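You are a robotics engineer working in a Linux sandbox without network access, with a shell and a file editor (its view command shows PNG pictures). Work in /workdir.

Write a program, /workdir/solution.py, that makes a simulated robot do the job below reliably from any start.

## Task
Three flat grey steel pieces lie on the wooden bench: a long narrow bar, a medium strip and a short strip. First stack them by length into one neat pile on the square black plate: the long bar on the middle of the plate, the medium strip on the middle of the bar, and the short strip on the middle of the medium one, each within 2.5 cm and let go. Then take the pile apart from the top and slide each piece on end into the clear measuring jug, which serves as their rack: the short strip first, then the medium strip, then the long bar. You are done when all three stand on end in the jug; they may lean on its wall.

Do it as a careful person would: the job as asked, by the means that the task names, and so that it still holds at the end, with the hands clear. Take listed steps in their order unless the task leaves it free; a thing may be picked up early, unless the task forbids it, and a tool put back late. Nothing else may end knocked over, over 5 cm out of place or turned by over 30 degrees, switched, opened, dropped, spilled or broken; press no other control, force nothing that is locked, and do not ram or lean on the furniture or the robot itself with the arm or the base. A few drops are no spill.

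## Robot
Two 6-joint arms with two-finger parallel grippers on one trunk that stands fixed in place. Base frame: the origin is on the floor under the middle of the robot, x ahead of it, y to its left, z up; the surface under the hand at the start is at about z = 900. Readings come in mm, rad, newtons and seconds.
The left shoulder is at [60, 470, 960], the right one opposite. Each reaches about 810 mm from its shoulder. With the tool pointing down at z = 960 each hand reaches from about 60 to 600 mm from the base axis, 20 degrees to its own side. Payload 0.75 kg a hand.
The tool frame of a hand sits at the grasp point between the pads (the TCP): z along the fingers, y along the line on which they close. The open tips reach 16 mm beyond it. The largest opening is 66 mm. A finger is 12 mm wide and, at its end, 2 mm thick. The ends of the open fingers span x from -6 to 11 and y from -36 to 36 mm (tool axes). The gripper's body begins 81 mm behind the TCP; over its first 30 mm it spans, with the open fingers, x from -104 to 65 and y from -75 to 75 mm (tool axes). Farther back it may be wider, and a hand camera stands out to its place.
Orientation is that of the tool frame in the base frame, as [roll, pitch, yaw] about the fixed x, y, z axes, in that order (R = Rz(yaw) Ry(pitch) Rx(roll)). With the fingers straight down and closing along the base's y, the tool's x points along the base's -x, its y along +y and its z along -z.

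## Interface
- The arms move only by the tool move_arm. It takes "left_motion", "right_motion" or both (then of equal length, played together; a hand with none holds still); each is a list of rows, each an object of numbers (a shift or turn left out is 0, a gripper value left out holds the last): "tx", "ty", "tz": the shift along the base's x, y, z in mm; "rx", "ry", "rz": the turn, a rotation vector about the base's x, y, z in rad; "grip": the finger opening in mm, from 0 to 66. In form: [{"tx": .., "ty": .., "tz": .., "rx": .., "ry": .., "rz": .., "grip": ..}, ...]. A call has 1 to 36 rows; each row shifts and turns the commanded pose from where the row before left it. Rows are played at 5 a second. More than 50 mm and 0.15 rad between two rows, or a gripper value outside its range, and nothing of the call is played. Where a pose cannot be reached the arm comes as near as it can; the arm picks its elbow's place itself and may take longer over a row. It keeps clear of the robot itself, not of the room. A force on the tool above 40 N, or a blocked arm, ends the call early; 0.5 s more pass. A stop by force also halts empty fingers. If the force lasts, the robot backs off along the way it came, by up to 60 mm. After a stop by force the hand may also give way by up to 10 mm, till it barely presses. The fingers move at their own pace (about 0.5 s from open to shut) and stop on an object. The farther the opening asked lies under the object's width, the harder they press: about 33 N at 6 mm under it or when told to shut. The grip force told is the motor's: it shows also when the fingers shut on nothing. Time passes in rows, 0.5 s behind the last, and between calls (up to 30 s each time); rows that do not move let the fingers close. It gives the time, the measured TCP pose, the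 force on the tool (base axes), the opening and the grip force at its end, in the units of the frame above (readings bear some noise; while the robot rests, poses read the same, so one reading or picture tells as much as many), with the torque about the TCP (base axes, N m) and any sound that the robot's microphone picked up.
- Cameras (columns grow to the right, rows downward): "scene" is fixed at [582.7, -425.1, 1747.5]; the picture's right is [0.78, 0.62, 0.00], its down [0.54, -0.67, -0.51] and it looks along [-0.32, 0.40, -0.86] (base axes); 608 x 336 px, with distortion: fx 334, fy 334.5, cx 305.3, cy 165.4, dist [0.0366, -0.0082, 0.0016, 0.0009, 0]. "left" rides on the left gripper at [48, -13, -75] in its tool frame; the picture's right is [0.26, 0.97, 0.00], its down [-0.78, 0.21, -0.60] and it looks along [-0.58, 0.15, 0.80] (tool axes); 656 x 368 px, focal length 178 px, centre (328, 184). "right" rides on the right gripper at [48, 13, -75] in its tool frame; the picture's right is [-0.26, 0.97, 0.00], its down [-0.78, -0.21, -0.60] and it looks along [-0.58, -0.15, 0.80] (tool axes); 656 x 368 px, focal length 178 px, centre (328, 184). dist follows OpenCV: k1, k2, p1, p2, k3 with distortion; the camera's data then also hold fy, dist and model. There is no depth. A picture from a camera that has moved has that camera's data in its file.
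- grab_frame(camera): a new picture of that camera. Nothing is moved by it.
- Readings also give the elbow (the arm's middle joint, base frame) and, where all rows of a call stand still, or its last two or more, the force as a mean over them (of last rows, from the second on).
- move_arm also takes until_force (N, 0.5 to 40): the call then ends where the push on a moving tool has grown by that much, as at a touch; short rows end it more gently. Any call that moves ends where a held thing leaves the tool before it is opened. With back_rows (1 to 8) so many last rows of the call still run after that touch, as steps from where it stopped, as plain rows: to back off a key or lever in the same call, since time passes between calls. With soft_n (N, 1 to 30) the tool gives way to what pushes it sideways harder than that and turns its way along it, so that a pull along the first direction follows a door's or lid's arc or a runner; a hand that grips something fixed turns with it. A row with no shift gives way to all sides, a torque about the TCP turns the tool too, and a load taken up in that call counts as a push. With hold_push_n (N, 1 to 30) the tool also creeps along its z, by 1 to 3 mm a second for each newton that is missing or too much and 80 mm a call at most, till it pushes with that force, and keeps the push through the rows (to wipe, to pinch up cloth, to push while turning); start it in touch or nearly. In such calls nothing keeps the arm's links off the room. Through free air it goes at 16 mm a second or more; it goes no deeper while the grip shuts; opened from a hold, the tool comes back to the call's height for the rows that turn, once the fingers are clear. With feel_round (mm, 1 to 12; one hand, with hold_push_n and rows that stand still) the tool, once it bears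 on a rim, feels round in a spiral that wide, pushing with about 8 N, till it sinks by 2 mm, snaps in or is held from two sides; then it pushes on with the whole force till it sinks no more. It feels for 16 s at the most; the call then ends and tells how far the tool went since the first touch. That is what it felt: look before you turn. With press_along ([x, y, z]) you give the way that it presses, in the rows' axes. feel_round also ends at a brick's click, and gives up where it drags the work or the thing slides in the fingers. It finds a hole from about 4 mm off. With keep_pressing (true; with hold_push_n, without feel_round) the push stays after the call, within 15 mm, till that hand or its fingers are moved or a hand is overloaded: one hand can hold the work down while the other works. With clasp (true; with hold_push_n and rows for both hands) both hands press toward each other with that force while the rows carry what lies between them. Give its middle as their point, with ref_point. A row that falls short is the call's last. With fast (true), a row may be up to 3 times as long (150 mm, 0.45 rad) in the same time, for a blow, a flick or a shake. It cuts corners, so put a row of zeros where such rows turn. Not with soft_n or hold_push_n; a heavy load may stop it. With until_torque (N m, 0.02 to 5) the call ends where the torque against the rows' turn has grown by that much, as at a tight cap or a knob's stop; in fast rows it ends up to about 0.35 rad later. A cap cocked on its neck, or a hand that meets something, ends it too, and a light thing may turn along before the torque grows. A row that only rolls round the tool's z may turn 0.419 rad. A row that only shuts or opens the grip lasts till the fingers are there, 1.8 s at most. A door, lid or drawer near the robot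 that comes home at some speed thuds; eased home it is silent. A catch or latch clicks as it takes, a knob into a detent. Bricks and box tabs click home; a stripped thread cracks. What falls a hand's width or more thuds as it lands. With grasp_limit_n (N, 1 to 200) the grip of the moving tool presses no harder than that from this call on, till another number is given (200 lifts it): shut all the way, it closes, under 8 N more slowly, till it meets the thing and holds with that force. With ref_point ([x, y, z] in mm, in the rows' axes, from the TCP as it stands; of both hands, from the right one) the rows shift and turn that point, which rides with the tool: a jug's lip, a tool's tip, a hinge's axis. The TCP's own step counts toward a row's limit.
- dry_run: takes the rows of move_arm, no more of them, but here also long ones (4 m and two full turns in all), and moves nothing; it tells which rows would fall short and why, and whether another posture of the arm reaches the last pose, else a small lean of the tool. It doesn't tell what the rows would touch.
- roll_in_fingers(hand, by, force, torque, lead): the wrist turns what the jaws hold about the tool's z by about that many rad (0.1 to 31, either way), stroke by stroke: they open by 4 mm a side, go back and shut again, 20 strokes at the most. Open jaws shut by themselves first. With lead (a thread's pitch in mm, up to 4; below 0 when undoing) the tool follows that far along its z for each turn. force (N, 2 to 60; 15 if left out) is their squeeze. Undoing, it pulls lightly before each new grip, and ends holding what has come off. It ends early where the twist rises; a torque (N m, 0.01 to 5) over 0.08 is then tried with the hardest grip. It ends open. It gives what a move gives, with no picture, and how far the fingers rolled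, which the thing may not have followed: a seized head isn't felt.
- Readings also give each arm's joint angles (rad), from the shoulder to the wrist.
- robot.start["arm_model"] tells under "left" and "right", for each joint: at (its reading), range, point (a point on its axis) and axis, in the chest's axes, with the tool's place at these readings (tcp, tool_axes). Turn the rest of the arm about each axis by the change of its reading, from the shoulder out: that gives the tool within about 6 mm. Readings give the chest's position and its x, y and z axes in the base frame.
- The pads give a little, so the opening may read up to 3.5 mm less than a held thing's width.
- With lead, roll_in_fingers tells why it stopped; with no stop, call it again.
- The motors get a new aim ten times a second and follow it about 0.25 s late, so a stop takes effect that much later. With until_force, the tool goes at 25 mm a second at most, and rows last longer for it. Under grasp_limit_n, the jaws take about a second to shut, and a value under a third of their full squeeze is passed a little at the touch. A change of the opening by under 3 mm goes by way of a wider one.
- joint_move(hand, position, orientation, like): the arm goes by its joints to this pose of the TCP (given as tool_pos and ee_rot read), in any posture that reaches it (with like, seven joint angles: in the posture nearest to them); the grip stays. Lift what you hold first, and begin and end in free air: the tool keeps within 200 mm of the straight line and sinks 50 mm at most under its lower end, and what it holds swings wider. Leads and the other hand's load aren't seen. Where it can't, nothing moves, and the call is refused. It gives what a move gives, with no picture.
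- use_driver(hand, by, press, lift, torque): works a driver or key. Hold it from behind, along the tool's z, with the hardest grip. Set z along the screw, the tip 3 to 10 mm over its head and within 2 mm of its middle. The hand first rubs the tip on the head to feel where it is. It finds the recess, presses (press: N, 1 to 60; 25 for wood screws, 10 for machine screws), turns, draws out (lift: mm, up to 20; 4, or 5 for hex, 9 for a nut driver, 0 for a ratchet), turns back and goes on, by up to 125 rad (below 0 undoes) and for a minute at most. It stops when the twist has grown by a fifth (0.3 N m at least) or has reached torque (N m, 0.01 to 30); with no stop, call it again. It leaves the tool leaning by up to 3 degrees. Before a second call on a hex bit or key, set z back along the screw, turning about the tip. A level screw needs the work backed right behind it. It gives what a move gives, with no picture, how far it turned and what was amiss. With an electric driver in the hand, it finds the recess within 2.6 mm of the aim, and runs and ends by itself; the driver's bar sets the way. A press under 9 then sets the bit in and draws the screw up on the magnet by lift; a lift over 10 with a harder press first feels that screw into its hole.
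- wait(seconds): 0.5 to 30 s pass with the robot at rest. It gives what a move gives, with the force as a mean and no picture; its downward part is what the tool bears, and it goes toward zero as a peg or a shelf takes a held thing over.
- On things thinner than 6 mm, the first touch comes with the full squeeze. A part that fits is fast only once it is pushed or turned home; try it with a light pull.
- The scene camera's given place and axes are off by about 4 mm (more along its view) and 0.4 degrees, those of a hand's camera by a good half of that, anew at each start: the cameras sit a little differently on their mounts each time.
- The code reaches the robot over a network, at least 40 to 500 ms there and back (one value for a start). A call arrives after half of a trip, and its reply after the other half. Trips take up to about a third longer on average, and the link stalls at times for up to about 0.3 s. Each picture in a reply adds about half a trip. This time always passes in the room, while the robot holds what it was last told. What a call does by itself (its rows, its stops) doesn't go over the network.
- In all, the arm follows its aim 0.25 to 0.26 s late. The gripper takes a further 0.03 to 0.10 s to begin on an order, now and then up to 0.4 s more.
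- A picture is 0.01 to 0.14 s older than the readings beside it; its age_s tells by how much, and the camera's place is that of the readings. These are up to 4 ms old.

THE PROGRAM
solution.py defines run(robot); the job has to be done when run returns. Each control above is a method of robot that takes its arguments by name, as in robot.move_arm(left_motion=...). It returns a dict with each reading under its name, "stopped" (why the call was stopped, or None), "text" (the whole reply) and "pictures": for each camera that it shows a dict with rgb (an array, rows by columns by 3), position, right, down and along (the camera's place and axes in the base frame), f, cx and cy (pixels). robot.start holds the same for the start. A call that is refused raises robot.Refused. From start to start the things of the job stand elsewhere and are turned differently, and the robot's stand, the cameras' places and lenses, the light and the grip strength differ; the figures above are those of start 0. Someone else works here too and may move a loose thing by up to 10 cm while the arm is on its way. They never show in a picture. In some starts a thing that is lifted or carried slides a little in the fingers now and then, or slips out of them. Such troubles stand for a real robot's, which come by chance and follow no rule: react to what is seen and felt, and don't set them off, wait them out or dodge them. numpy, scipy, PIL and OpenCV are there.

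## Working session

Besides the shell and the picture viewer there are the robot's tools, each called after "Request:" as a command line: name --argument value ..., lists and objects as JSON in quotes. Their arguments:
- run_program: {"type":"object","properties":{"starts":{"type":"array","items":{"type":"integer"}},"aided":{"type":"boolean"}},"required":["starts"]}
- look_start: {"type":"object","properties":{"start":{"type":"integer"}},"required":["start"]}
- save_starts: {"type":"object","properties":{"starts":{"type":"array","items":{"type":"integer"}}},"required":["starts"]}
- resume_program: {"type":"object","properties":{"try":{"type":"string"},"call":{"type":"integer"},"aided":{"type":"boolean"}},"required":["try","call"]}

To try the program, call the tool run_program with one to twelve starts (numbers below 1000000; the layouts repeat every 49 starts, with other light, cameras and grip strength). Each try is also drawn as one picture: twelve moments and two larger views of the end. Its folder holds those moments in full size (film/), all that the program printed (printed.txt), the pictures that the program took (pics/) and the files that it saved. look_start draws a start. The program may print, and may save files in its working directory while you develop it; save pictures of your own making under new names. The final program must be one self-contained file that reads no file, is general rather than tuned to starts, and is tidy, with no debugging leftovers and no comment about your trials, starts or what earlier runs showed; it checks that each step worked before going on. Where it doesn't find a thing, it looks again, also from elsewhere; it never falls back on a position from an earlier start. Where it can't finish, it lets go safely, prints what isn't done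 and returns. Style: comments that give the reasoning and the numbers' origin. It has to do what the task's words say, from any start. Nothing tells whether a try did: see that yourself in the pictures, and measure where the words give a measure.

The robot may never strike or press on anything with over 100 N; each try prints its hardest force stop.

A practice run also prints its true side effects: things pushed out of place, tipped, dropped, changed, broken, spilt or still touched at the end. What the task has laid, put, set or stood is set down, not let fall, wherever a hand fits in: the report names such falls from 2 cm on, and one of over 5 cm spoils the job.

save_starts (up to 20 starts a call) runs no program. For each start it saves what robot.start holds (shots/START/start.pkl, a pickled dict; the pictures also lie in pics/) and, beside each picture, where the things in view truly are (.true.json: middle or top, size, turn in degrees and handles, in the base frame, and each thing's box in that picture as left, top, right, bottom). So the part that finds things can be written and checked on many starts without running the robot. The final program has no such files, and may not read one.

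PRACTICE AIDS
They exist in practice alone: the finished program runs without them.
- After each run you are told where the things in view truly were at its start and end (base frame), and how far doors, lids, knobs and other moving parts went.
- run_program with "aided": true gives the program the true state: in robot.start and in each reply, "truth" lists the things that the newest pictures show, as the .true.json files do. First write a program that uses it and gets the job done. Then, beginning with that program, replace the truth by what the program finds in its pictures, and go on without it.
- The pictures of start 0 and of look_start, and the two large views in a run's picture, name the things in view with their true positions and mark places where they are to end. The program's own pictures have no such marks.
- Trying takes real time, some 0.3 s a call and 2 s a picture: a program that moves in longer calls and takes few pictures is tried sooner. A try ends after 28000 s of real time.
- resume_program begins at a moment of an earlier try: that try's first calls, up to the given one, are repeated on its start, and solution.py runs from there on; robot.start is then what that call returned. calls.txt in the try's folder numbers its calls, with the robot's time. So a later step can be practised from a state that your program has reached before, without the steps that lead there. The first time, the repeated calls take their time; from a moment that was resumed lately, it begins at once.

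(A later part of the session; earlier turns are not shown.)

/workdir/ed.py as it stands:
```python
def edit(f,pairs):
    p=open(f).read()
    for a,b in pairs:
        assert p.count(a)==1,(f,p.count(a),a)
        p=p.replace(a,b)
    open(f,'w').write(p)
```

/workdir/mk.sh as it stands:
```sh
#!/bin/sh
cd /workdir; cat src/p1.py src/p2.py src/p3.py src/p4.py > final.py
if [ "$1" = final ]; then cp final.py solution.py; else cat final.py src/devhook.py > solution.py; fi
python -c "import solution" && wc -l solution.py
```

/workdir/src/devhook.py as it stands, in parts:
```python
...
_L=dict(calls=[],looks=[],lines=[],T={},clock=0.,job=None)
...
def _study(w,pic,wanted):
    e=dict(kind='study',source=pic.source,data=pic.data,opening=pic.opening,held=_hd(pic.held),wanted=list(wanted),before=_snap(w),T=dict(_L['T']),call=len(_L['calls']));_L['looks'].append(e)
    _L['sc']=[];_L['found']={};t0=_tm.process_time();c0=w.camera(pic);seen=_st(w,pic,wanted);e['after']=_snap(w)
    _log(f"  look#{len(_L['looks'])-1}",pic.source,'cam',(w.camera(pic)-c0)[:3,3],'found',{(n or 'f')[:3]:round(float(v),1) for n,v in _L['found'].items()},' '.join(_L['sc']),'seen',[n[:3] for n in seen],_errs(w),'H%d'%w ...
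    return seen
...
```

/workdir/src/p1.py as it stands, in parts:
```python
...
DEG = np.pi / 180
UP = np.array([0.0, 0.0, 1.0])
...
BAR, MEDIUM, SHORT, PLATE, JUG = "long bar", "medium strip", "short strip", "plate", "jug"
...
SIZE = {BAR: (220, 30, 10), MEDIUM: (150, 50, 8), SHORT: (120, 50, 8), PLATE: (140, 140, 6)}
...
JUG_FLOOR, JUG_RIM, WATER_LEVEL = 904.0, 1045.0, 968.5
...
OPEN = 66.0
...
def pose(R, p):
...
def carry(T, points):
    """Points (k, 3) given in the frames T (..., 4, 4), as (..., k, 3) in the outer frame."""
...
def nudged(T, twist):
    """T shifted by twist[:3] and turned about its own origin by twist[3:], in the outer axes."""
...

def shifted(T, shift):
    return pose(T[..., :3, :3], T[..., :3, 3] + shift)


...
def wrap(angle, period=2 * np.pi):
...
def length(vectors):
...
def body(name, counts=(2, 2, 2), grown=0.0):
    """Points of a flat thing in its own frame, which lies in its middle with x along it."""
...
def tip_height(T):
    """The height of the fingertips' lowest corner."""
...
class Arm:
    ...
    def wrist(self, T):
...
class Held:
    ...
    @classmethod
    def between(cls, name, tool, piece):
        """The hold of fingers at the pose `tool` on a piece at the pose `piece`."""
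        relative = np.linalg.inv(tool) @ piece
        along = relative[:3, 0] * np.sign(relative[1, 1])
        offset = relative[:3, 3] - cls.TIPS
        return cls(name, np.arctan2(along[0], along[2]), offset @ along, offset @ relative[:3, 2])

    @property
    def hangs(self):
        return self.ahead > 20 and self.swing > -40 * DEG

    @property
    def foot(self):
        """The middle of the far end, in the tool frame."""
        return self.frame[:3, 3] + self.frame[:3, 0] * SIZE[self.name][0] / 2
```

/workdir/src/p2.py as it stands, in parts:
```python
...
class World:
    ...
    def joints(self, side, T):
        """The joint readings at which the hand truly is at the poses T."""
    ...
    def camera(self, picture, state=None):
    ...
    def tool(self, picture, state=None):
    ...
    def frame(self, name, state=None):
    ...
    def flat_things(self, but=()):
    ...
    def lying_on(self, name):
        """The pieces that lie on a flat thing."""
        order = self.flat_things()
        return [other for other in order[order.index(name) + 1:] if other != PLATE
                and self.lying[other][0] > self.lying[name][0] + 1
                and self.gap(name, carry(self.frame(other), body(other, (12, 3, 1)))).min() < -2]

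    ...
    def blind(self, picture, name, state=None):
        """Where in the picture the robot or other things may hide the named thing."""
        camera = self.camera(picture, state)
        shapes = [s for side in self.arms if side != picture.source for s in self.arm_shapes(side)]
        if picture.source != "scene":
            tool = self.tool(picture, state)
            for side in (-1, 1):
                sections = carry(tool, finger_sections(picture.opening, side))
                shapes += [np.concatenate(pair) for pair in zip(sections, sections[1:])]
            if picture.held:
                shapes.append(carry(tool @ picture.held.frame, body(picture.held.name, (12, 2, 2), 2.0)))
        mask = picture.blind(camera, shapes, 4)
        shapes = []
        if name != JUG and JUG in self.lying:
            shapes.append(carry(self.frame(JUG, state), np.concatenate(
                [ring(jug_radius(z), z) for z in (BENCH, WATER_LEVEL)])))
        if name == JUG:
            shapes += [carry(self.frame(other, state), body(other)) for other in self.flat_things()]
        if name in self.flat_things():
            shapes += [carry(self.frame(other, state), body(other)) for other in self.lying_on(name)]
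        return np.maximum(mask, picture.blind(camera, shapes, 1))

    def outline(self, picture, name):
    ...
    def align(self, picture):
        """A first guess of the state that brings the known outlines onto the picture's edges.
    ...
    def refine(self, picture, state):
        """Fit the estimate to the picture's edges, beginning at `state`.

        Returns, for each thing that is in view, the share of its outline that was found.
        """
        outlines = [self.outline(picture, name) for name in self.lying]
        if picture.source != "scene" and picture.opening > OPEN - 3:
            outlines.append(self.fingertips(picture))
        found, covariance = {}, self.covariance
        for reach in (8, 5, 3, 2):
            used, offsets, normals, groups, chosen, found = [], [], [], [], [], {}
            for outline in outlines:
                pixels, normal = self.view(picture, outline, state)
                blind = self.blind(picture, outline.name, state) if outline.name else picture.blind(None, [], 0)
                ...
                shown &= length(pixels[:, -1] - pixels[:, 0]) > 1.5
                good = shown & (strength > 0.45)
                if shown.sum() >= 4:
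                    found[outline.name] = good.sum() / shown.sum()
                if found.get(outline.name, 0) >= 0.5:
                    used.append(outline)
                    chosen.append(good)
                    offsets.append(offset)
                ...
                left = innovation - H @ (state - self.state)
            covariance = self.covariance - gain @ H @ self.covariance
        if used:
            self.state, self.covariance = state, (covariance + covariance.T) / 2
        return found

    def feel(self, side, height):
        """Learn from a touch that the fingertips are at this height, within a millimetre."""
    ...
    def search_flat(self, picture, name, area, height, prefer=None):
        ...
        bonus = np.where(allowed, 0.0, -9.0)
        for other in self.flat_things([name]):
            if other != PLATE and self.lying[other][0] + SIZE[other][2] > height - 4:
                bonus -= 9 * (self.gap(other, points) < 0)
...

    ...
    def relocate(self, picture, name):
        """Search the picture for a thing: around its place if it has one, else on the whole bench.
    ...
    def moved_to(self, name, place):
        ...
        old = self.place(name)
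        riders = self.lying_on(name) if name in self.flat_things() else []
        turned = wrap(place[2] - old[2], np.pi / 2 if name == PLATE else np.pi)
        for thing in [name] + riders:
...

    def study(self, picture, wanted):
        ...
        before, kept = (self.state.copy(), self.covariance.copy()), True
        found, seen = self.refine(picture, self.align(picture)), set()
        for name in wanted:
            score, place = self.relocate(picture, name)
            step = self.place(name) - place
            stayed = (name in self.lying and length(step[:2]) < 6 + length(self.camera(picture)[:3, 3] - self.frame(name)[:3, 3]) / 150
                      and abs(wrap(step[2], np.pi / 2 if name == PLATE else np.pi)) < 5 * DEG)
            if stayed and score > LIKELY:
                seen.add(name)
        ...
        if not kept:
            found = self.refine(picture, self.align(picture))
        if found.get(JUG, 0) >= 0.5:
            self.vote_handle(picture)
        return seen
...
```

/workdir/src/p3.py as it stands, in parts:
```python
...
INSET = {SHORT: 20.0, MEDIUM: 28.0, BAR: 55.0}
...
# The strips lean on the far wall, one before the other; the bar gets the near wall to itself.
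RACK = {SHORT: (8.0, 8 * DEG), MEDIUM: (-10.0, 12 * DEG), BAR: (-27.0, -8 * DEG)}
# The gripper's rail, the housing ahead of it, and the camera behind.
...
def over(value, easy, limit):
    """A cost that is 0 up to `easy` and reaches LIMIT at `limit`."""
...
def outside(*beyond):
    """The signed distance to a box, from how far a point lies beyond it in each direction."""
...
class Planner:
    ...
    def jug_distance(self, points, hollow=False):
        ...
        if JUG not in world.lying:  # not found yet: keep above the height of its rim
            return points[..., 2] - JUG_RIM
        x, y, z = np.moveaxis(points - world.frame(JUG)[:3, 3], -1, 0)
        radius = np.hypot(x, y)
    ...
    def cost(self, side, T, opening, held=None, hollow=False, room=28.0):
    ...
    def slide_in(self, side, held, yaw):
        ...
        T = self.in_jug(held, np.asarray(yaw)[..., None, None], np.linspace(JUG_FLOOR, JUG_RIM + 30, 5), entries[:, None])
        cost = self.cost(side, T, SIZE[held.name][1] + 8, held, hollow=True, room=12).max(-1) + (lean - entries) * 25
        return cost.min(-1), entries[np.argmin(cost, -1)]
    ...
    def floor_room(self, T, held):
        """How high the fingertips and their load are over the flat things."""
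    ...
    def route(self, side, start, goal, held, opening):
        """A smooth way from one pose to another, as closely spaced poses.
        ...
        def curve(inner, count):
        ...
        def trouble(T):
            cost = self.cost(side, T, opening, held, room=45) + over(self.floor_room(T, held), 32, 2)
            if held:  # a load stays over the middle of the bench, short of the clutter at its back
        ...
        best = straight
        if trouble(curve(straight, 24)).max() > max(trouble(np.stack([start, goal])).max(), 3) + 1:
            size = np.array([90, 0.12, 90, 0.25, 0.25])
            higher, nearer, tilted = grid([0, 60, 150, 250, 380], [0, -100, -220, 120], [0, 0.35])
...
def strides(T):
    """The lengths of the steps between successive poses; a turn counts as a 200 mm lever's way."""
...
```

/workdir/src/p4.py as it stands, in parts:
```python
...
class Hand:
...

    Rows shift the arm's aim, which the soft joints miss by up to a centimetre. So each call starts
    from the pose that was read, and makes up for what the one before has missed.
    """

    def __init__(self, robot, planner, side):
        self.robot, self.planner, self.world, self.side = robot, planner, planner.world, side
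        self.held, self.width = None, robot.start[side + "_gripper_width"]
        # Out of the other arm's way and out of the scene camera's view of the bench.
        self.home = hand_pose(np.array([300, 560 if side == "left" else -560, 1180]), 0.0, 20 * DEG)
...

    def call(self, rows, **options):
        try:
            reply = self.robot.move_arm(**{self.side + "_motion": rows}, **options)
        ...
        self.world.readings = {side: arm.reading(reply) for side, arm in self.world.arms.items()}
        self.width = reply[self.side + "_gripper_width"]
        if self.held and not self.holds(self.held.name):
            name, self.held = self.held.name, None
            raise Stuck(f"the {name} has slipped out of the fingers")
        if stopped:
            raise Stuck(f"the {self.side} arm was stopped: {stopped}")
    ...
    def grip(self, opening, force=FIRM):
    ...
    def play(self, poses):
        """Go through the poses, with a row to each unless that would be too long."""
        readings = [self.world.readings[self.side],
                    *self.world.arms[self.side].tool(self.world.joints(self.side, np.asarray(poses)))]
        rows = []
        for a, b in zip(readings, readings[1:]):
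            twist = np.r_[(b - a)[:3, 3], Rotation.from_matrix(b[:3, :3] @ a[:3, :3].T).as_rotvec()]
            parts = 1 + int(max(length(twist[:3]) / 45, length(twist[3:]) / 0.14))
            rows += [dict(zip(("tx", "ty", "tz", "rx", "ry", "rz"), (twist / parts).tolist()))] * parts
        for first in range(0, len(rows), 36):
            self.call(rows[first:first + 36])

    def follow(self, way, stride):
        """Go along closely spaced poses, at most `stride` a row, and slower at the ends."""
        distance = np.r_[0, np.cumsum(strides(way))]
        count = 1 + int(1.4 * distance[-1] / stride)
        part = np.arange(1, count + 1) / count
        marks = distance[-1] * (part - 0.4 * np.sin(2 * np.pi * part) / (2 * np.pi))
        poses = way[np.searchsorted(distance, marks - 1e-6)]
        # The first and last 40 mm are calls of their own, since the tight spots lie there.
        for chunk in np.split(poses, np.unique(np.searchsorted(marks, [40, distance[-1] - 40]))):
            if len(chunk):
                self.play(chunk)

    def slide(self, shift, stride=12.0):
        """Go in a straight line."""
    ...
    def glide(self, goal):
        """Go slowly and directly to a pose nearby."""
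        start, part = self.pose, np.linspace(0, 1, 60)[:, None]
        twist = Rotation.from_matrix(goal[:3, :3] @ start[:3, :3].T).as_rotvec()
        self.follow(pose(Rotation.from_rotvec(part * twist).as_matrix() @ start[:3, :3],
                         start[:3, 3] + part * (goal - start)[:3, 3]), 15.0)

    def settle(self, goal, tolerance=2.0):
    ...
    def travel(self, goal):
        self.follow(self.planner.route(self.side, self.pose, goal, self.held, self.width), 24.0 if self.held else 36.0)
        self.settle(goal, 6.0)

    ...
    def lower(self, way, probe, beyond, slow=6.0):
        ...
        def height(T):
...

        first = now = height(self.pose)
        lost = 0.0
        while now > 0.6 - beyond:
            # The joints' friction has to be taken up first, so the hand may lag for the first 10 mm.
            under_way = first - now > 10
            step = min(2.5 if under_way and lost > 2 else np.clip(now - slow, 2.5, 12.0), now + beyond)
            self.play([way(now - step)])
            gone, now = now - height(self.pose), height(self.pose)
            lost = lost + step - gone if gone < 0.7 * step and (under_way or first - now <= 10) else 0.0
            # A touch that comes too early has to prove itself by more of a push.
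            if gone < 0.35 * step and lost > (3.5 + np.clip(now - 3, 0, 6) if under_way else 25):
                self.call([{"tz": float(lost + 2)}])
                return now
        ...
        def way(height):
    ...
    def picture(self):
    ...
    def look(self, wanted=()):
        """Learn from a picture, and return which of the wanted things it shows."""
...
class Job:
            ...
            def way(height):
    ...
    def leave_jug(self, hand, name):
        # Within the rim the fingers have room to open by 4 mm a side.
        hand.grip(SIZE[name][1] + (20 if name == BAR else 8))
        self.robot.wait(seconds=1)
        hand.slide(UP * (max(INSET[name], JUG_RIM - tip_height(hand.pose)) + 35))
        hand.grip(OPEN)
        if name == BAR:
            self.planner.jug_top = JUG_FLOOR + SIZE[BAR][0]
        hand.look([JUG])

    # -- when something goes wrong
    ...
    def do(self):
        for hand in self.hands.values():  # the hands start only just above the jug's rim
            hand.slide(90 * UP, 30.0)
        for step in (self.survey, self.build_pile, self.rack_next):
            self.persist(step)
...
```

```bash
cd /workdir; cut -c1-230 runs/010_start13/log.txt | head -120
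```

```text
[ 12    12] take_stock 
[ 15    18]   travel left [ 300.  560. 1180.] yt[-0. 20.] off [-1.3  2.1  0.8] room 39
[ 18    23]   travel right [ 300. -560. 1180.] yt[-0. 20.] off [ 0.3 -0.9  0.8] room 39
[ 19    23]   look#0 scene cam [-0.2 -0.4  0.7] found {'pla': 1.0, 'lon': 1.0, 'med': 1.0, 'sho': 1.0, 'jug': 0.9} pla=1.00 lon=1.00 med=1.00 sho=1.00 jug=0.75 seen ['lon', 'sho', 'pla', 'med', 'jug'] pla[-2.3 -0.8 -0.3] lon[-2.7 
[ 22    36]   travel right [ 389. -398. 1074.] yt[15. -0.] off [ 1.9 -1.3 -0.6] room 355
[ 23    36]   look#1 right cam [ 2.8  3.5 -3.3] found {'pla': 1.0, 'lon': 1.0, 'med': 1.0, 'f': 1.0}  seen [] pla[-1.7 -1.1 -0.3] lon[-2.8  0.4  0.3] med[-2.5  1.9  0.5] sho[-1.5 -0.6 -0.1] jug[-2.1 -0.7  0. ] H30 0.7s
[ 26    41]   travel right [ 440. -151. 1044.] yt[28. 10.] off [ 2.2 -0.1  0.4] room 121
[ 27    41]   look#2 right cam [-4.3 -2.6  1.5] found {'pla': 1.0, 'lon': 1.0, 'jug': 1.0, 'f': 0.9}  seen [] pla[-2.  -1.  -0.3] lon[-3.4  0.2  0.6] med[-3.6  0.9  0.3] sho[-0.8 -0.4 -0.2] jug[-1.5 -0.3  0. ] H46 0.5s
[ 30    48]   travel right [ 300. -560. 1180.] yt[-0. 20.] off [-0.9 -1.5  0.4] room 565
[ 33    53]   travel left [ 458.  264. 1125.] yt[-29.  -0.] off [ 1.1 -1.4 -0.6] room 69
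[ 34    53]   look#3 left cam [ 4.7  0.2 -3.3] found {'pla': 1.0, 'sho': 1.0, 'jug': 1.0, 'f': 1.0}  seen [] pla[-2.2 -1.  -0.3] lon[-3.6  0.1  0.6] med[-3.8  0.9  0.3] sho[-1.3 -0.3 -0.3] jug[-1.7 -0.4  0. ] H30 0.5s
[ 37    60]   travel left [ 321.  -90. 1034.] yt[-56.  30.] off [-0.3  0.8 -1.2] room 69
[ 38    60]   look#4 left cam [-2.1 -0.3 -0.6] found {'pla': 1.0, 'lon': 1.0, 'med': 1.0, 'f': 1.0}  seen [] pla[-2.1 -1.2 -0.3] lon[-3.3 -0.1  0.6] med[-3.7  0.5  0.3] sho[-1.4 -0.6 -0.3] jug[-1.7 -0.7  0. ] H30 0.2s
[ 41    65]   travel left [ 430.  148. 1121.] yt[-42.  10.] off [-1.3 -1.3  0.6] room 60
[ 42    65]   look#5 left cam [ 0.  -0.1  0. ] found {'pla': 1.0, 'sho': 1.0, 'jug': 1.0, 'f': 0.8} jug=0.98/0 seen ['jug'] pla[-2.2 -1.2 -0.3] lon[-3.3 -0.1  0.6] med[-3.7  0.5  0.3] sho[-1.5 -0.4 -0.3] jug[-1.7 -0.6  0. ] H23 0.
[ 45    70]   travel left [ 232.   45. 1186.] yt[-42.  20.] off [-1.9 -0.2  1.7] room 162
[ 46    70]   look#6 left cam [-0.2  1.2  0. ] found {'pla': 1.0, 'lon': 1.0, 'sho': 1.0, 'jug': 1.0, 'f': 1.0} jug=0.92/3 seen ['jug'] pla[-2.2 -1.5 -0.3] lon[-3.4 -0.4  0.6] med[-3.7  0.1  0.3] sho[-1.7 -0.5 -0.3] jug[-1.7 -0.7 
[ 49    76]   travel left [ 483.  385. 1162.] yt[-42.  30.] off [ 0.3  1.  -1.7] room 196
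[ 50    76]   look#7 left cam [-0.6  0.1 -0.4] found {'pla': 1.0, 'med': 1.0, 'sho': 1.0, 'jug': 1.0, 'f': 1.0} jug=0.78/7 seen ['jug'] pla[-2.3 -1.4 -0.3] lon[-3.4 -0.3  0.6] med[-3.8  0.3  0.3] sho[-1.8 -0.3 -0.2] jug[-1.8 -0.6 
[ 53    81]   travel left [ 246.  332. 1131.] yt[ 2. 40.] off [-1.3 -0.7  2.8] room 201
[ 54    81]   look#8 left cam [ 0.8 -0.5 -0.3] found {'pla': 1.0, 'lon': 0.9, 'sho': 1.0, 'jug': 1.0, 'f': 1.0} jug=0.86/6 seen ['jug'] pla[-2.3 -1.5 -0.2] lon[-3.4 -0.5  0.6] med[-3.8  0.1  0.3] sho[-1.8 -0.3 -0.2] jug[-1.7 -0.6 
[ 54    81] pick  right long bar 0.00 
[ 57    86]   travel left [ 300.  560. 1180.] yt[-0. 20.] off [-0.4 -1.4  0.3] room 381
[ 60    92]   travel right [ 487. -239.  962.] yt[ 1. 10.] off [-0.6 -1.8 -2.3] room 178
[ 61    92]   look#9 right cam [ 1.3 -0.2 -0.2] found {'pla': 1.0, 'lon': 1.0, 'med': 1.0, 'f': 1.0} lon=0.58/1 seen ['lon'] pla[-2.2 -1.6 -0.2] lon[-3.3 -1.   0.2] med[-3.6 -0.4  0.3] sho[-1.6 -0.4 -0.2] jug[-1.6 -0.7  0. ] H16 0
[ 62    93]   grip (np.float64(46.0),) -> 46.0
[ 70   100]   lower -> -0.1 off [0.8 0.1 0.1]
[ 71   102]   grip (0, 200.0) -> 29.8
[ 73   104] put  right  ['plate']
[ 76   109]   travel right [429. -73. 968.] yt[-18.  10.] off [ 2.7  0.2 -1.4] room 16 held err [-5.1 -2.   1.9] tilt 1 z [946.0, 958.0]
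[ 77   109]   look#10 right cam [-1.7  1.8 -0.5] found {'pla': 1.0, 'med': 1.0} pla=0.43/1 seen [] pla[-1.9 -1.6 -0.2] med[-3.3 -0.2  0.4] sho[-1.4 -0.4 -0.2] jug[-1.3 -0.7  0. ] H16 0.3s
[ 86   118]   lower -> 1.9 off [-0.8 -1.7  5.5] held err [-5.7  1.6  1.5] tilt 0 z [910.0, 920.0]
[ 86   118] let_go  right
[ 87   120]   grip (46,) -> 45.9
[ 90   124]   grip (66.0,) -> 66.1
[ 91   124]   look#11 right cam [-1.4  1.8  0.1] found {'pla': 1.0, 'med': 1.0, 'lon': 1.0, 'f': 0.7} lon=0.58/7 seen [] pla[-3.2 -0.4 -0.2] med[-4.5  1.1  0.4] sho[-2.5  0.8 -0.3] jug[-2.5  0.5  0. ] lon[-4.4  0.2 -0.5] H16 1.8s
[ 91   124] PRINT Trying again: the long bar does not lie where it was put.
[ 91   124] free_hands 
[ 92   127]   grip (66.0,) -> 65.9
[ 93   128]   grip (66.0,) -> 66.1
[ 93   128] take_stock 
[ 96   135]   travel right [ 300. -560. 1180.] yt[-0. 20.] off [ 0.4 -0.2  3.5] room 566
[ 97   135]   look#12 scene cam [-0.2 -0.2 -0.2] found {'pla': 1.0, 'med': 1.0, 'sho': 1.0, 'jug': 0.9, 'lon': 1.0} pla=0.17/13 lon=0.89/0 med=0.98/2 sho=0.97/2 jug=0.84/5 seen ['lon', 'med', 'jug', 'sho'] pla[-3.2 -0.3 -0.2] med[
[ 97   135] pick  right medium strip 0.00 
[100   141]   travel right [ 364. -388.  961.] yt[ 0. 15.] off [-2.3  0.2 -0.1] room 336
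[101   141]   look#13 right cam [-1.7 -0.5  2.1] found {'med': 1.0, 'f': 1.0} med=0.67/2 seen ['med'] pla[-2.9 -0.4 -0.2] med[-4.1  0.9  0.2] sho[-2.4  0.7 -0.2] jug[-2.3  0.4  0. ] lon[-4.   0.  -0.6] H8 0.5s
[104   144]   grip (np.float64(66.0),) -> 66.1
[113   153]   lower -> 0.0 off [-0.4 -0.9  0.2]
[114   154]   grip (0, 200.0) -> 49.8
[116   157] put  right  ['plate', 'long bar']
[119   163]   travel right [425. -75. 977.] yt[-19.  15.] off [ 1.1  0.5 -2. ] room 26 held err [-6.9  1.1  2.5] tilt 2 z [952.0, 965.0]
[120   163]   look#14 right cam [ 1.  -0.3 -0.9] found {'pla': 1.0} pla=0.21/27 lon=0.35/62 seen [] pla[-2.9 -0.4 -0.2] sho[-2.4  0.7 -0.2] jug[-2.3  0.4  0. ] lon[-4.  -0.  -0.6] H8 1.5s
[129   173]   lower -> 2.2 off [-0.5 -0.2  2.4] held err [-5.5  1.7  2.4] tilt 0 z [916.0, 925.0]
[129   173] let_go  right
[130   175]   grip (66,) -> 65.6
[133   179]   grip (66.0,) -> 65.6
[134   179]   look#15 right cam [-0.8  1.6 -0.2] found {'pla': 1.0, 'med': 1.0, 'f': 0.9} med=0.64/1 seen ['med'] pla[-3.6  0.3 -0.2] sho[-3.1  1.4 -0.2] jug[-3.  1.  0.] lon[-4.7  0.7 -0.6] med[-4.1  0.2  0.2] H8 2.3s
[134   179]   relay? short strip ['61.29', 'left', '0.00', '[ 320.  -160.     2.1]']
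[134   179] pick  left short strip 0.00 
[137   191]   travel right [ 300. -560. 1180.] yt[-0. 20.] off [-1.1  1.   1.9] room 567
[141   198]   travel left [412. 255. 949.] yt[-0. 45.] off [-0.6 -2.2 -2.4] room 38
[142   198]   look#16 left cam [ 0.3  0.2 -0.7] found {'sho': 1.0, 'jug': 1.0, 'f': 1.0} sho=0.88/1 seen ['sho'] pla[-3.6  0.2 -0.2] sho[-3.   1.3 -0.2] jug[-3.  1.  0.] lon[-4.7  0.6 -0.6] med[-4.1  0.2  0.2] H8 0.9s
[145   202]   grip (np.float64(66.0),) -> 65.9
[153   209]   lower -> 2.0 off [ 1.8 -1.2  2.2]
[154   211]   grip (0, 200.0) -> 49.8
[156   213] put  left  ['plate', 'long bar', 'medium strip']
[159   223]   travel left [402. -68. 975.] yt[-19.  45.] off [ 0.1  1.1 -1.1] room 50 held err [-4.8  1.5 -0. ] tilt 1 z [955.0, 964.0]
[160   223]   look#17 left cam [ 1.1 -0.4  1. ] found {'jug': 0.8} pla=0.15/84 lon=0.33/79 med=0.32/9 seen [] pla[-3.6  0.2 -0.2] jug[-3.  1.  0.] lon[-4.7  0.6 -0.6] med[-4.   0.2  0.2] H6 4.4s
[167   234]   lower -> 0.8 off [ 1.6 -0.1  3.6] held err [-4.4  1.2  0.6] tilt 0 z [927.0, 935.0]
[167   234] let_go  left
[168   235]   grip (66,) -> 65.9
[171   238]   grip (66.0,) -> 65.9
[172   238]   look#18 left cam [-1.1 -0.5 -0.1] found {'pla': 1.0, 'jug': 0.7, 'sho': 1.0, 'f': 1.0} sho=0.73/1 seen ['sho'] pla[-3.5  0.4 -0.2] jug[-3.   1.2  0. ] lon[-4.6  0.8 -0.6] med[-4.   0.4  0.1] sho[-3.5  0.6 -0.7] H4 1.
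[172   238] racking left -42
[172   238] pick  left short strip -40.00
[173   241]   travel left [372. -58. 981.] yt[-19.  35.] off [-1.3  0.4 -2.8] room 64
[174   241]   look#19 left cam [-0.1  0.6 -1. ] found {'pla': 1.0, 'jug': 1.0, 'sho': 1.0, 'f': 0.9} sho=0.75/1 seen ['sho'] pla[-3.5  0.4 -0.2] jug[-3.   1.2  0. ] lon[-4.6  0.8 -0.6] med[-3.9  0.4  0.1] sho[-3.5  0.6 -0.7] H4 0.
[176   244]   grip (6,) -> 6.4
[187   254]   lower -> 0.8 off [-0.4 -0.3  0.9]
[190   258]   grip (np.float64(66.0),) -> 65.2
[193   261]   lower -> 29.5 off [-8.3  4.4 51. ]
[193   261] PRINT Trying again: a finger has come down on something beside the short strip.
[193   261] free_hands 
[194   262]   grip (66.0,) -> 65.2
[195   263]   grip (66.0,) -> 65.6
[195   263] take_stock 
[198   270]   travel left [ 300.  560. 1180.] yt[-0. 20.] off [0.8 1.3 0.8] room 393
[199   270]   look#20 scene cam [-0.2 -0.   0.1] found {'pla': 1.0, 'jug': 0.8, 'lon': 1.0, 'med': 1.0, 'sho': 0.9} pla=-0.01/21 lon=0.53/17 med=0.63/44 sho=0.71/11 jug=0.84/6 seen ['jug', 'sho'] pla[-3.5  0.4 -0.2] jug[-2.9  1.2 
[199   270] racking left -42
[199   270] pick  left short strip -40.00
[202   281]   travel left [372. -58. 981.] yt[-19.  35.] off [-2.5 -2.5 -0.1] room 65
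[203   281]   look#21 left cam [ 0.1 -0.2  0.7] found {'pla': 1.0, 'jug': 1.0, 'sho': 1.0, 'f': 1.0} sho=0.70/1 seen ['sho'] pla[-3.4  0.4 -0.3] jug[-2.9  1.2  0. ] lon[-4.4  0.8 -0.6] med[-3.9  0.4  0.1] sho[-2.6  0.6  0.3] H4 1.
[205   284]   grip (6,) -> 5.9
[211   290]   lower -> 1.5 off [ 1.2 -1.2  3. ]
[214   294]   grip (np.float64(66.0),) -> 65.9
[217   296]   lower -> 30.9 off [-12.5   3.5  52.4]
[217   296] PRINT Trying again: a finger has come down on something beside the short strip.
[217   296] free_hands 
[218   297]   grip (66.0,) -> 65.9
[219   298]   grip (66.0,) -> 65.6
[219   298] take_stock 
[222   306]   travel left [ 300.  560. 1180.] yt[-0. 20.] off [ 2.  -0.3  3. ] room 391
[223   306]   look#22 scene cam [-0.1 -0.   0.1] found {'pla': 1.0, 'jug': 0.9, 'lon': 1.0, 'med': 1.0, 'sho': 0.9} pla=-0.01/21 lon=0.53/14 med=0.63/44 sho=0.71/11 jug=0.84/6 seen ['jug', 'sho'] pla[-3.3  0.4 -0.3] jug[-2.8  1.2 
[223   306] racking left -42
[223   306] pick  left short strip -40.00
[226   318]   travel left [372. -58. 981.] yt[-19.  35.] off [-2.1 -2.2 -0.4] room 64
[227   318]   look#23 left cam [-0.1  0.2  0.3] found {'pla': 1.0, 'jug': 1.0, 'sho': 1.0, 'f': 1.0} sho=0.70/3 seen ['sho'] pla[-3.2  0.4 -0.3] jug[-2.8  1.2  0. ] lon[-4.3  0.8 -0.6] med[-3.8  0.4  0.1] sho[-2.8  0.7  0.2] H4 0.
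[229   322]   grip (6,) -> 5.7
[237   329]   lower -> 1.4 off [-0.2  0.6  1.4]
[240   333]   grip (np.float64(66.0),) -> 65.8
[244   336]   lower -> 25.4 off [-10.9   5.   48.1]
[244   336] PRINT Trying again: a finger has come down on something beside the short strip.
[244   336] free_hands 
[245   337]   grip (66.0,) -> 65.8
[246   338]   grip (66.0,) -> 65.6
[246   338] take_stock 
[249   346]   travel left [ 300.  560. 1180.] yt[-0. 20.] off [-0.9 -0.2 -0.3] room 391
[250   346]   look#24 scene cam [-0.1 -0.   0.1] found {'pla': 1.0, 'jug': 0.9, 'lon': 1.0, 'med': 1.0, 'sho': 0.9} pla=-0.01/21 lon=0.53/16 med=0.63/44 sho=0.71/11 jug=0.85/6 seen ['jug', 'sho'] pla[-3.2  0.4 -0.3] jug[-2.7  1.2 
[250   346] racking left -42
[250   346] pick  left short strip -40.00
```

```bash
cd /workdir; mkdir -p bak/c4; cp src/*.py bak/c4/; cat > e1.py <<'EOF'
from ed import edit
edit('src/p4.py',[
('''    Rows shift the arm's aim, which the soft joints miss by up to a centimetre. So each call starts
    from the pose that was read, and makes up for what the one before has missed.
    """
''','''    Rows shift the arm's aim, and a joint follows only once the aim leads it by enough to overcome
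    its friction; on turning back that costs up to 25 mm at the hand. So the rows add that lead, and
    each call starts from the pose that was read, which makes up for what the last one has missed.
    """
'''),
('''        self.held, self.width = None, robot.start[side + "_gripper_width"]
''','''        self.arm, self.held, self.width = self.world.arms[side], None, robot.start[side + "_gripper_width"]
        self.aim = self.angles + self.slack(self.angles)[1]
'''),
('''    def call(self, rows, **options):
''','''    @property
    def angles(self):
        return self.arm.joints(self.world.readings[self.side])

    def slack(self, angles):
        """The lead that sets each joint moving, and the sag; both as the joint readings show them.

        The shoulder's grow with the reach. The leads are taken a sixth short, so as not to overshoot.
        """
        reach = length((self.arm.wrist(self.arm.tool(angles)) - self.arm.shoulder)[:2]) / 600
        return (np.array([3.1, 3.5 + 18 * reach, 8.0, 3.0, 4.2, 3.4]) / 1000,
                np.array([0, (45 if self.held else 34) * reach, 0, 0, 0, 0]) / 1000)

    def call(self, rows, driven=0.0, **options):
        """Play rows. `driven` is 1 or -1 for each joint that they end by turning that way."""
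'''),
('''        self.width = reply[self.side + "_gripper_width"]
        if self.held''','''        self.width = reply[self.side + "_gripper_width"]
        band, sag = self.slack(self.angles)
        lead = -band if stopped else np.where(driven, driven * band, np.clip(self.aim - self.angles - sag, -band, band))
        self.aim = self.angles + sag + lead
        if self.held'''),
('''        readings = [self.world.readings[self.side],
                    *self.world.arms[self.side].tool(self.world.joints(self.side, np.asarray(poses)))]
        rows = []
        for a, b in zip(readings, readings[1:]):
            twist = np.r_[(b - a)[:3, 3], Rotation.from_matrix(b[:3, :3] @ a[:3, :3].T).as_rotvec()]
            parts = 1 + int(max(length(twist[:3]) / 45, length(twist[3:]) / 0.14))
            rows += [dict(zip(("tx", "ty", "tz", "rx", "ry", "rz"), (twist / parts).tolist()))] * parts
        for first in range(0, len(rows), 36):
            self.call(rows[first:first + 36])

    def follow(self, way, stride):
        """Go along closely spaced poses, at most `stride` a row, and slower at the ends."""
        distance = np.r_[0, np.cumsum(strides(way))]
        count = 1 + int(1.4 * distance[-1] / stride)
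        part = np.arange(1, count + 1) / count
        marks = distance[-1] * (part - 0.4 * np.sin(2 * np.pi * part) / (2 * np.pi))
        poses = way[np.searchsorted(distance, marks - 1e-6)]
        # The first and last 40 mm are calls of their own, since the tight spots lie there.
        for chunk in np.split(poses, np.unique(np.searchsorted(marks, [40, distance[-1] - 40]))):
            if len(chunk):
                self.play(chunk)
''','''        goals = list(self.world.joints(self.side, np.asarray(poses)))
        while goals:
            angles, rows = self.angles, []
            lead = self.aim - angles - self.slack(angles)[1]
            while goals and len(rows) < 28:
                band, sag = self.slack(goals[0])
                # The lead swings over gradually, so that a joint that all but rests is not shaken.
                lead = np.clip(lead + 8 * (goals[0] - angles), -band, band)
                angles = goals.pop(0)
                start, self.aim = self.arm.tool(self.aim), angles + sag + lead
                twist = twist_between(start, self.arm.tool(self.aim))
                parts = 1 + int(max(length(twist[:3]) / 45, length(twist[3:]) / 0.14))
                rows += [dict(zip(("tx", "ty", "tz", "rx", "ry", "rz"), (twist / parts).tolist()))] * parts
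            self.call(rows, np.trunc(lead / band))

    def follow(self, way, stride):
        """Go along closely spaced poses, at most `stride` a row, and slower at the ends."""
        steps = strides(way)
        distance, rows = np.r_[0, np.cumsum(steps)], np.r_[0, np.cumsum(steps / stride)]
        part = np.linspace(0, 1, 2 + int(1.4 * rows[-1]))[1:]
        index = np.searchsorted(rows, rows[-1] * (part - 0.4 * np.sin(2 * np.pi * part) / (2 * np.pi)) - 1e-6)
        # The first and last 40 mm are calls of their own, since the tight spots lie there.
        for chunk in np.split(way[index], np.searchsorted(distance[index], [40, max(distance[-1] - 40, 40)])):
            if len(chunk):
                self.play(chunk)
'''),
('''        start, part = self.pose, np.linspace(0, 1, 60)[:, None]
        twist = Rotation.from_matrix(goal[:3, :3] @ start[:3, :3].T).as_rotvec()
        self.follow(pose(Rotation.from_rotvec(part * twist).as_matrix() @ start[:3, :3],
                         start[:3, 3] + part * (goal - start)[:3, 3]), 15.0)
''','''        start = self.pose
        twist = twist_between(start, goal)
        self.follow(np.array([nudged(start, part * twist) for part in np.linspace(0, 1, 60)]), 15.0)
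'''),
('''        self.follow(self.planner.route(self.side, self.pose, goal, self.held, self.width), 24.0 if self.held else 36.0)
''','''        way = self.planner.route(self.side, self.pose, goal, self.held, self.width)
        room = self.planner.room(self.side, way[1::4], self.width, self.held)
        self.follow(way, np.repeat(np.clip(room / 2.5, 10, 24 if self.held else 36), 4))
'''),
('''        first = now = height(self.pose)
        lost = 0.0
        while now > 0.6 - beyond:
            # The joints' friction has to be taken up first, so the hand may lag for the first 10 mm.
            under_way = first - now > 10
            step = min(2.5 if under_way and lost > 2 else np.clip(now - slow, 2.5, 12.0), now + beyond)
            self.play([way(now - step)])
            gone, now = now - height(self.pose), height(self.pose)
            lost = lost + step - gone if gone < 0.7 * step and (under_way or first - now <= 10) else 0.0
            # A touch that comes too early has to prove itself by more of a push.
            if gone < 0.35 * step and lost > (3.5 + np.clip(now - 3, 0, 6) if under_way else 25):
''','''        now, lost = height(self.pose), 0.0
        while now > 0.6 - beyond:
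            step = min(2.5 if lost else np.clip(now - slow, 2.5, 10.0), now + beyond)
            self.play([way(now - step)])
            gone, now = now - height(self.pose), height(self.pose)
            lost = lost + step - gone if gone < 0.6 * step else 0.0
            # A touch that comes too early has to prove itself by more of a push.
            if step <= 2.5 and gone < 0.35 * step and lost > 3.5 + np.clip(now - 3, 0, 8):
'''),
('''        hand.grip(SIZE[name][1] + (20 if name == BAR else 8))
        self.robot.wait(seconds=1)
        hand.slide(UP * (max(INSET[name], JUG_RIM - tip_height(hand.pose)) + 35))
        hand.grip(OPEN)
        if name == BAR:
            self.planner.jug_top = JUG_FLOOR + SIZE[BAR][0]
        hand.look([JUG])
''','''        hand.grip(SIZE[name][1] + (20 if name == BAR else 6))
        self.robot.wait(seconds=1)
        hand.slide(UP * (max(INSET[name], JUG_RIM - tip_height(hand.pose)) + 55))
        hand.grip(OPEN)
        if name == BAR:
            self.planner.jug_top = JUG_FLOOR + SIZE[BAR][0]
        hand.picture()
'''),
('''        # Within the rim the fingers have room to open by 4 mm a side.
''','''        # Within the rim the fingers have room to open by 3 mm a side.
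'''),
('''        for hand in self.hands.values():  # the hands start only just above the jug's rim
            hand.slide(90 * UP, 30.0)
''',''),
])
edit('src/p1.py',[
('''def shifted(T, shift):''','''def twist_between(start, goal):
    return np.r_[(goal - start)[:3, 3], Rotation.from_matrix(goal[:3, :3] @ start[:3, :3].T).as_rotvec()]


def shifted(T, shift):''')])
edit('src/p3.py',[
('RACK = {SHORT: (8.0, 8 * DEG), MEDIUM: (-10.0, 12 * DEG), BAR: (-27.0, -8 * DEG)}','RACK = {SHORT: (0.0, 7.5 * DEG), MEDIUM: (-16.0, 12 * DEG), BAR: (-32.0, -5.5 * DEG)}'),
('''            return points[..., 2] - JUG_RIM
''','''            return outside(points[..., 2] - JUG_RIM, 200 - points[..., 0])
'''),
('SIZE[held.name][1] + 8, held, hollow=True','SIZE[held.name][1] + 6, held, hollow=True'),
('cost = self.cost(side, T, opening, held, room=45) + over(self.floor_room(T, held), 32, 2)','cost = self.cost(side, T, opening, held, room=60) + over(self.floor_room(T, held), 32, 2)'),
('''        if trouble(curve(straight, 24)).max() > max(trouble(np.stack([start, goal])).max(), 3) + 1:
''','''        if trouble(curve(straight, 24)).max() > 3 and strides(np.stack([start, goal]))[0] > 30:
'''),
])
edit('src/p2.py',[
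('''        Returns, for each thing that is in view, the share of its outline that was found.
        """''','''        Returns the things that the picture shows where they are thought to be.
        """'''),
('''        found, covariance = {}, self.covariance
        for reach in (8, 5, 3, 2):
            used, offsets, normals, groups, chosen, found = [], [], [], [], [], {}
''','''        covariance = self.covariance
        for reach in (8, 5, 3, 2):
            used, offsets, normals, groups, chosen, confirmed = [], [], [], [], [], set()
'''),
('''                if shown.sum() >= 4:
                    found[outline.name] = good.sum() / shown.sum()
                if found.get(outline.name, 0) >= 0.5:
                    used.append(outline)
''','''                if good.sum() >= max(shown.sum() / 2, 3):
                    if self.confirms(outline, shown, good):
                        confirmed.add(outline.name)
                    used.append(outline)
'''),
('''        return found

    def feel(''','''        return confirmed

    def confirms(self, outline, shown, good):
        """Whether enough of a thing's edges were found to rule out that it has been shifted."""
        if outline.name in (JUG, None):
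            return good.sum() >= max(0.7 * shown.sum(), 9)
        found = np.bincount(outline.edge, good) > 0.6 * np.bincount(outline.edge, shown)
        if outline.name == PLATE or self.lying_on(outline.name):  # mostly hidden, so a corner has to do
            return found[::2].any() and found[1::2].any() and good.sum() >= 0.8 * shown.sum()
        return found.sum() >= 3

    def feel('''),
('''        for other in self.flat_things([name]):
            if other != PLATE and self.lying[other][0] + SIZE[other][2] > height - 4:''','''        for other in self.flat_things([name, *self.lying_on(name)]):
            if other != PLATE and self.lying[other][0] + SIZE[other][2] > height - 4:'''),
('''        order = self.flat_things()
        return [other for other in order[order.index(name) + 1:] if other != PLATE''','''        order = self.flat_things()
        return [other for other in order if name in order[:order.index(other)] and other != PLATE'''),
('''        if name in self.flat_things():
            shapes += [carry(self.frame(other, state), body(other)) for other in self.lying_on(name)]
''','''        shapes += [carry(self.frame(other, state), body(other)) for other in self.lying_on(name)]
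'''),
('''        riders = self.lying_on(name) if name in self.flat_things() else []
''','''        riders = self.lying_on(name)
'''),
('''        found, seen = self.refine(picture, self.align(picture)), set()
        for name in wanted:
            score, place = self.relocate(picture, name)
            step = self.place(name) - place
            stayed = (name in self.lying and length(step[:2]) < 6 + length(self.camera(picture)[:3, 3] - self.frame(name)[:3, 3]) / 150
                      and abs(wrap(step[2], np.pi / 2 if name == PLATE else np.pi)) < 5 * DEG)
''','''        confirmed = self.refine(picture, self.align(picture))
        # What lies under a piece that has stayed has stayed too.
        seen = {name for name in wanted if confirmed.intersection([name, *self.lying_on(name)])}
        for name in [name for name in wanted if name not in seen]:
            score, place = self.relocate(picture, name)
            step = self.place(name) - place
            stayed = (name in self.lying and length(step[:2]) < 10
                      and abs(wrap(step[2], np.pi / 2 if name == PLATE else np.pi)) < 5 * DEG)
'''),
('''            found = self.refine(picture, self.align(picture))
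        if found.get(JUG, 0) >= 0.5:
''','''            confirmed = self.refine(picture, self.align(picture))
        if JUG in confirmed:
'''),
])
edit('src/devhook.py',[
("'found',{(n or 'f')[:3]:round(float(v),1) for n,v in _L['found'].items()}","'conf',','.join(sorted((n or 'f')[:3] for n in _L['found']))"),
("'seen',[n[:3] for n in seen]","'seen',','.join(sorted(n[:3] for n in seen))"),
])
EOF
python e1.py && ./mk.sh; cat t1.py | head -60; cat t4.py
```

```text
1900 solution.py
exec(open('src/p1.py').read());exec(open('src/p2.py').read())
import pickle,time,sys
from dv import load,mont
np.set_printoptions(precision=1,suppress=True,linewidth=200)
TN={BAR:'sawn flat bar',MEDIUM:'long butt strip',SHORT:'short butt strip',PLATE:'scaly cover plate',JUG:'water jug'}
def tplace(T,n):
    t=T[TN[n]];c=np.array(t['centre'],float);a=np.radians(t['yaw'])
    if n==JUG:c=c-14.5*heading(a)
    return np.array([c[0],c[1],a])
def show(w,pic,s=1):
    im=cv2.resize(pic.rgb[:,:,::-1].clip(0,255).astype(np.uint8),None,fx=s,fy=s,interpolation=cv2.INTER_CUBIC)
    for n in list(w.lying)+([None] if pic.source!='scene' else []):
        o=w.outline(pic,n) if n else w.fingertips(pic);px,nr=w.view(pic,o,w.state);off,st,sh=pic.snap(px,nr,2,o.contrast,w.blind(pic,n) if n else pic.blind(None,[],0))
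        for p,a,b in zip(px,st,sh):
            if b: cv2.polylines(im,[np.round(((p+.5)*s-.5)*16).astype(np.int32)],False,(0,255,0) if a>.45 else (0,0,255),1,cv2.LINE_AA,4)
    return im
def errs(w,T): return ' '.join(f"{n[:3]}{(lambda d:np.r_[d[:2],wrap(d[2],np.pi/(2 if n==PLATE else 1))/DEG*(n!=JUG)])(w.place(n)-tplace(T,n))}" for n in w.lying)
if __name__=='__main__':
  ims=[]
  for i in (0,4,13,27):
    s,_=load(i);L=pickle.load(open(f'runs/008_start{i}/log.pkl','rb'));w=World({h:Arm(h,s) for h in('left','right')})
    for n in (PLATE,JUG)+PIECES: w.put(n,tplace(L[0]['T'],n)+[3,-3,.02])
    for k,l in enumerate(L):
        t0=time.time();w.readings={h:a.reading(l['state']) for h,a in w.arms.items()}
        pic=Picture(l['cam'],l['pic'],l['state'].get(l['cam']+'_gripper_width',66));w.prepare(pic);c0=w.camera(pic);f=w.refine(pic,w.align(pic));c1=w.camera(pic)
        if k%4==0 or k<2: print(i,l['cam'][0],'d',(c1-c0)[:3,3],'%.1f'%(length((c1-c0)[:3,:3].ravel())/1.41/DEG),{(n or 'f')[:3]:round(float(v),1) for n,v in f.items()},errs(w,l['T']),'%.1fs'%(time.time()-t0))
        if k in(0,1,14) and i!=4: ims.append(show(w,pic))
  cv2.imwrite('dev/a.png',mont([cv2.resize(m,(656,368)) for m in ims],3))
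exec(open('t1.py').read().split("if __name__")[0])
ims=[]
for i in range(int(sys.argv[1]),49,2):
    s,T=load(i);w=World({h:Arm(h,s) for h in('left','right')});w.readings={h:a.reading(s) for h,a in w.arms.items()}
    pic=Picture('scene',s['pictures']['scene']);w.prepare(pic);line=f'{i:2d}';t0=time.time();A=(270,700,-540,560)
    for n in (PLATE,BAR,MEDIUM,SHORT,JUG):
        sc,pl=w.search_jug(pic,A) if n==JUG else w.search_flat(pic,n,A,BENCH+SIZE[n][2])
        e=length((np.array(pl)-tplace(T,n))[:2]);line+=f' {n[:3]} {sc:.2f}/{e:3.0f}'+(f'*{np.round(pl[:2])}' if e>22 else ' ')
        if e<22: w.put(n,pl,10)
    if JUG in w.lying:
        w.refine(pic,w.state);w.vote_handle(pic);v=w.handle_votes;line+=f' jug {(w.place(JUG)-tplace(T,JUG)-np.mean([w.place(n)-tplace(T,n) for n in w.flat_things()],0))[:2]} h {wrap(BEARINGS[v.argmax()]-tplace(T,JUG)[2])/DEG:.0f} v{v.max():.1f} n{w.handle_bearings().sum()}'
    print(line,'%.0fs'%(time.time()-t0),flush=True)
```

Request:
run_program --starts '[13,0]' --aided true

```text
start 13: the program ran to its end; ended at 594 s after 454 calls; force stops 2, the hardest at 40 N; side effects: none; picture: runs/011_start13/film.png
truly, at the start (base frame, mm): sawn flat bar middle [496.0, -238.0, 905.0], turned -180.0 degrees; scaly cover plate middle [436.0, -73.0, 903.0], turned -138.0 degrees; long butt strip middle [379.0, -389.0, 904.0], turned -180.0 degrees; short butt strip middle [453.0, 253.0, 904.0], turned -180.0 degrees; jug top [451.0, 115.0, 904.0], turned 176.0 degrees; water jug middle [436.0, 116.0, 972.0], turned 176.0 degrees; right fitting bench drawer middle [498.0, -179.0, 778.0], slid to 0.0 (shut 0.0, open 415.0)
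truly, at the end (base frame, mm): sawn flat bar middle [469.0, 92.0, 1006.0], turned -49.0 degrees; scaly cover plate middle [436.0, -73.0, 903.0], turned -138.0 degrees; long butt strip middle [467.0, 109.0, 970.0], turned -34.0 degrees; short butt strip middle [467.0, 105.0, 954.0], turned -43.0 degrees
truly, parts that move: right fitting bench drawer slides from 0 (shut) to 415 (open) mm: 0 at the start, 0 to 0 on the way, 0 at the end; left fitting bench drawer slides from 0 (shut) to 415 (open) mm: 0 at the start, 0 to 0 on the way, 0 at the end
[84] Trying again: the long bar does not lie as it did.
[258] Trying again: the left arm was stopped: stopped in row 3 (left hand): the force on the tool passed its limit at 40 N (the readings are from after the stop); the commanded pose is now the measured one.
[261] Trying again: the left arm was stopped: stopped in row 4 (left hand): the force on the tool passed its limit at 40 N (the readings are from after the stop); the commanded pose is now the measured one.
[594] Done: the pile was built, and all three pieces stand in the jug.
calls 454 looks 44 cpu 56

start 0: the program ran to its end; ended at 794 s after 564 calls; force stops 2, the hardest at 40 N; side effects: none; picture: runs/011_start0/film.png
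truly, at the start (base frame, mm): sawn flat bar middle [341.0, -247.0, 905.0], turned 180.0 degrees; scaly cover plate middle [390.0, -137.0, 903.0], turned 180.0 degrees; long butt strip middle [469.0, -309.0, 904.0], turned 180.0 degrees; short butt strip middle [384.0, 268.0, 904.0], turned 180.0 degrees; water jug middle [349.0, 60.0, 972.0], turned -136.0 degrees; sanding block middle [700.0, -467.0, 915.0], turned 180.0 degrees
truly, at the end (base frame, mm): sawn flat bar middle [337.0, 27.0, 1014.0], turned -118.0 degrees; scaly cover plate middle [390.0, -136.0, 903.0], turned 180.0 degrees; long butt strip middle [369.0, 73.0, 970.0], turned 61.0 degrees; short butt strip middle [373.0, 80.0, 956.0], turned -105.0 degrees; vice jaw middle [255.0, 770.0, 970.0], slid to -0.0 (shut 0.0, open 80.0); vice screw bar middle [180.0, 770.0, 946.0], turned to -0.0 degrees (shut 0.0, open 200.0)
truly, parts that move: vice jaw slides from 0 (shut) to 80 (open) mm: -0 at the start, -0 to -0 on the way, -0 at the end; vice screw bar turns from 0 (shut) to 200 (open) degrees: -0 at the start, -0 to -0 on the way, -0 at the end; right fitting bench drawer slides from 0 (shut) to 415 (open) mm: 0 at the start, 0 to 0 on the way, 0 at the end; left fitting bench drawer slides from 0 (shut) to 415 (open) mm: 0 at the start, 0 to 0 on the way, 0 at the end
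[243] Trying again: the left arm was stopped: stopped in row 1 (left hand): the force on the tool passed its limit at 40 N (the readings are from after the stop); the commanded pose is now the measured one.
[385] Trying again: the right arm was stopped: stopped in row 4 (right hand): the force on the tool passed its limit at 40 N (the readings are from after the stop); the commanded pose is now the measured one.
[794] Done: the pile was built, and all three pieces stand in the jug.
calls 564 looks 47 cpu 60
```

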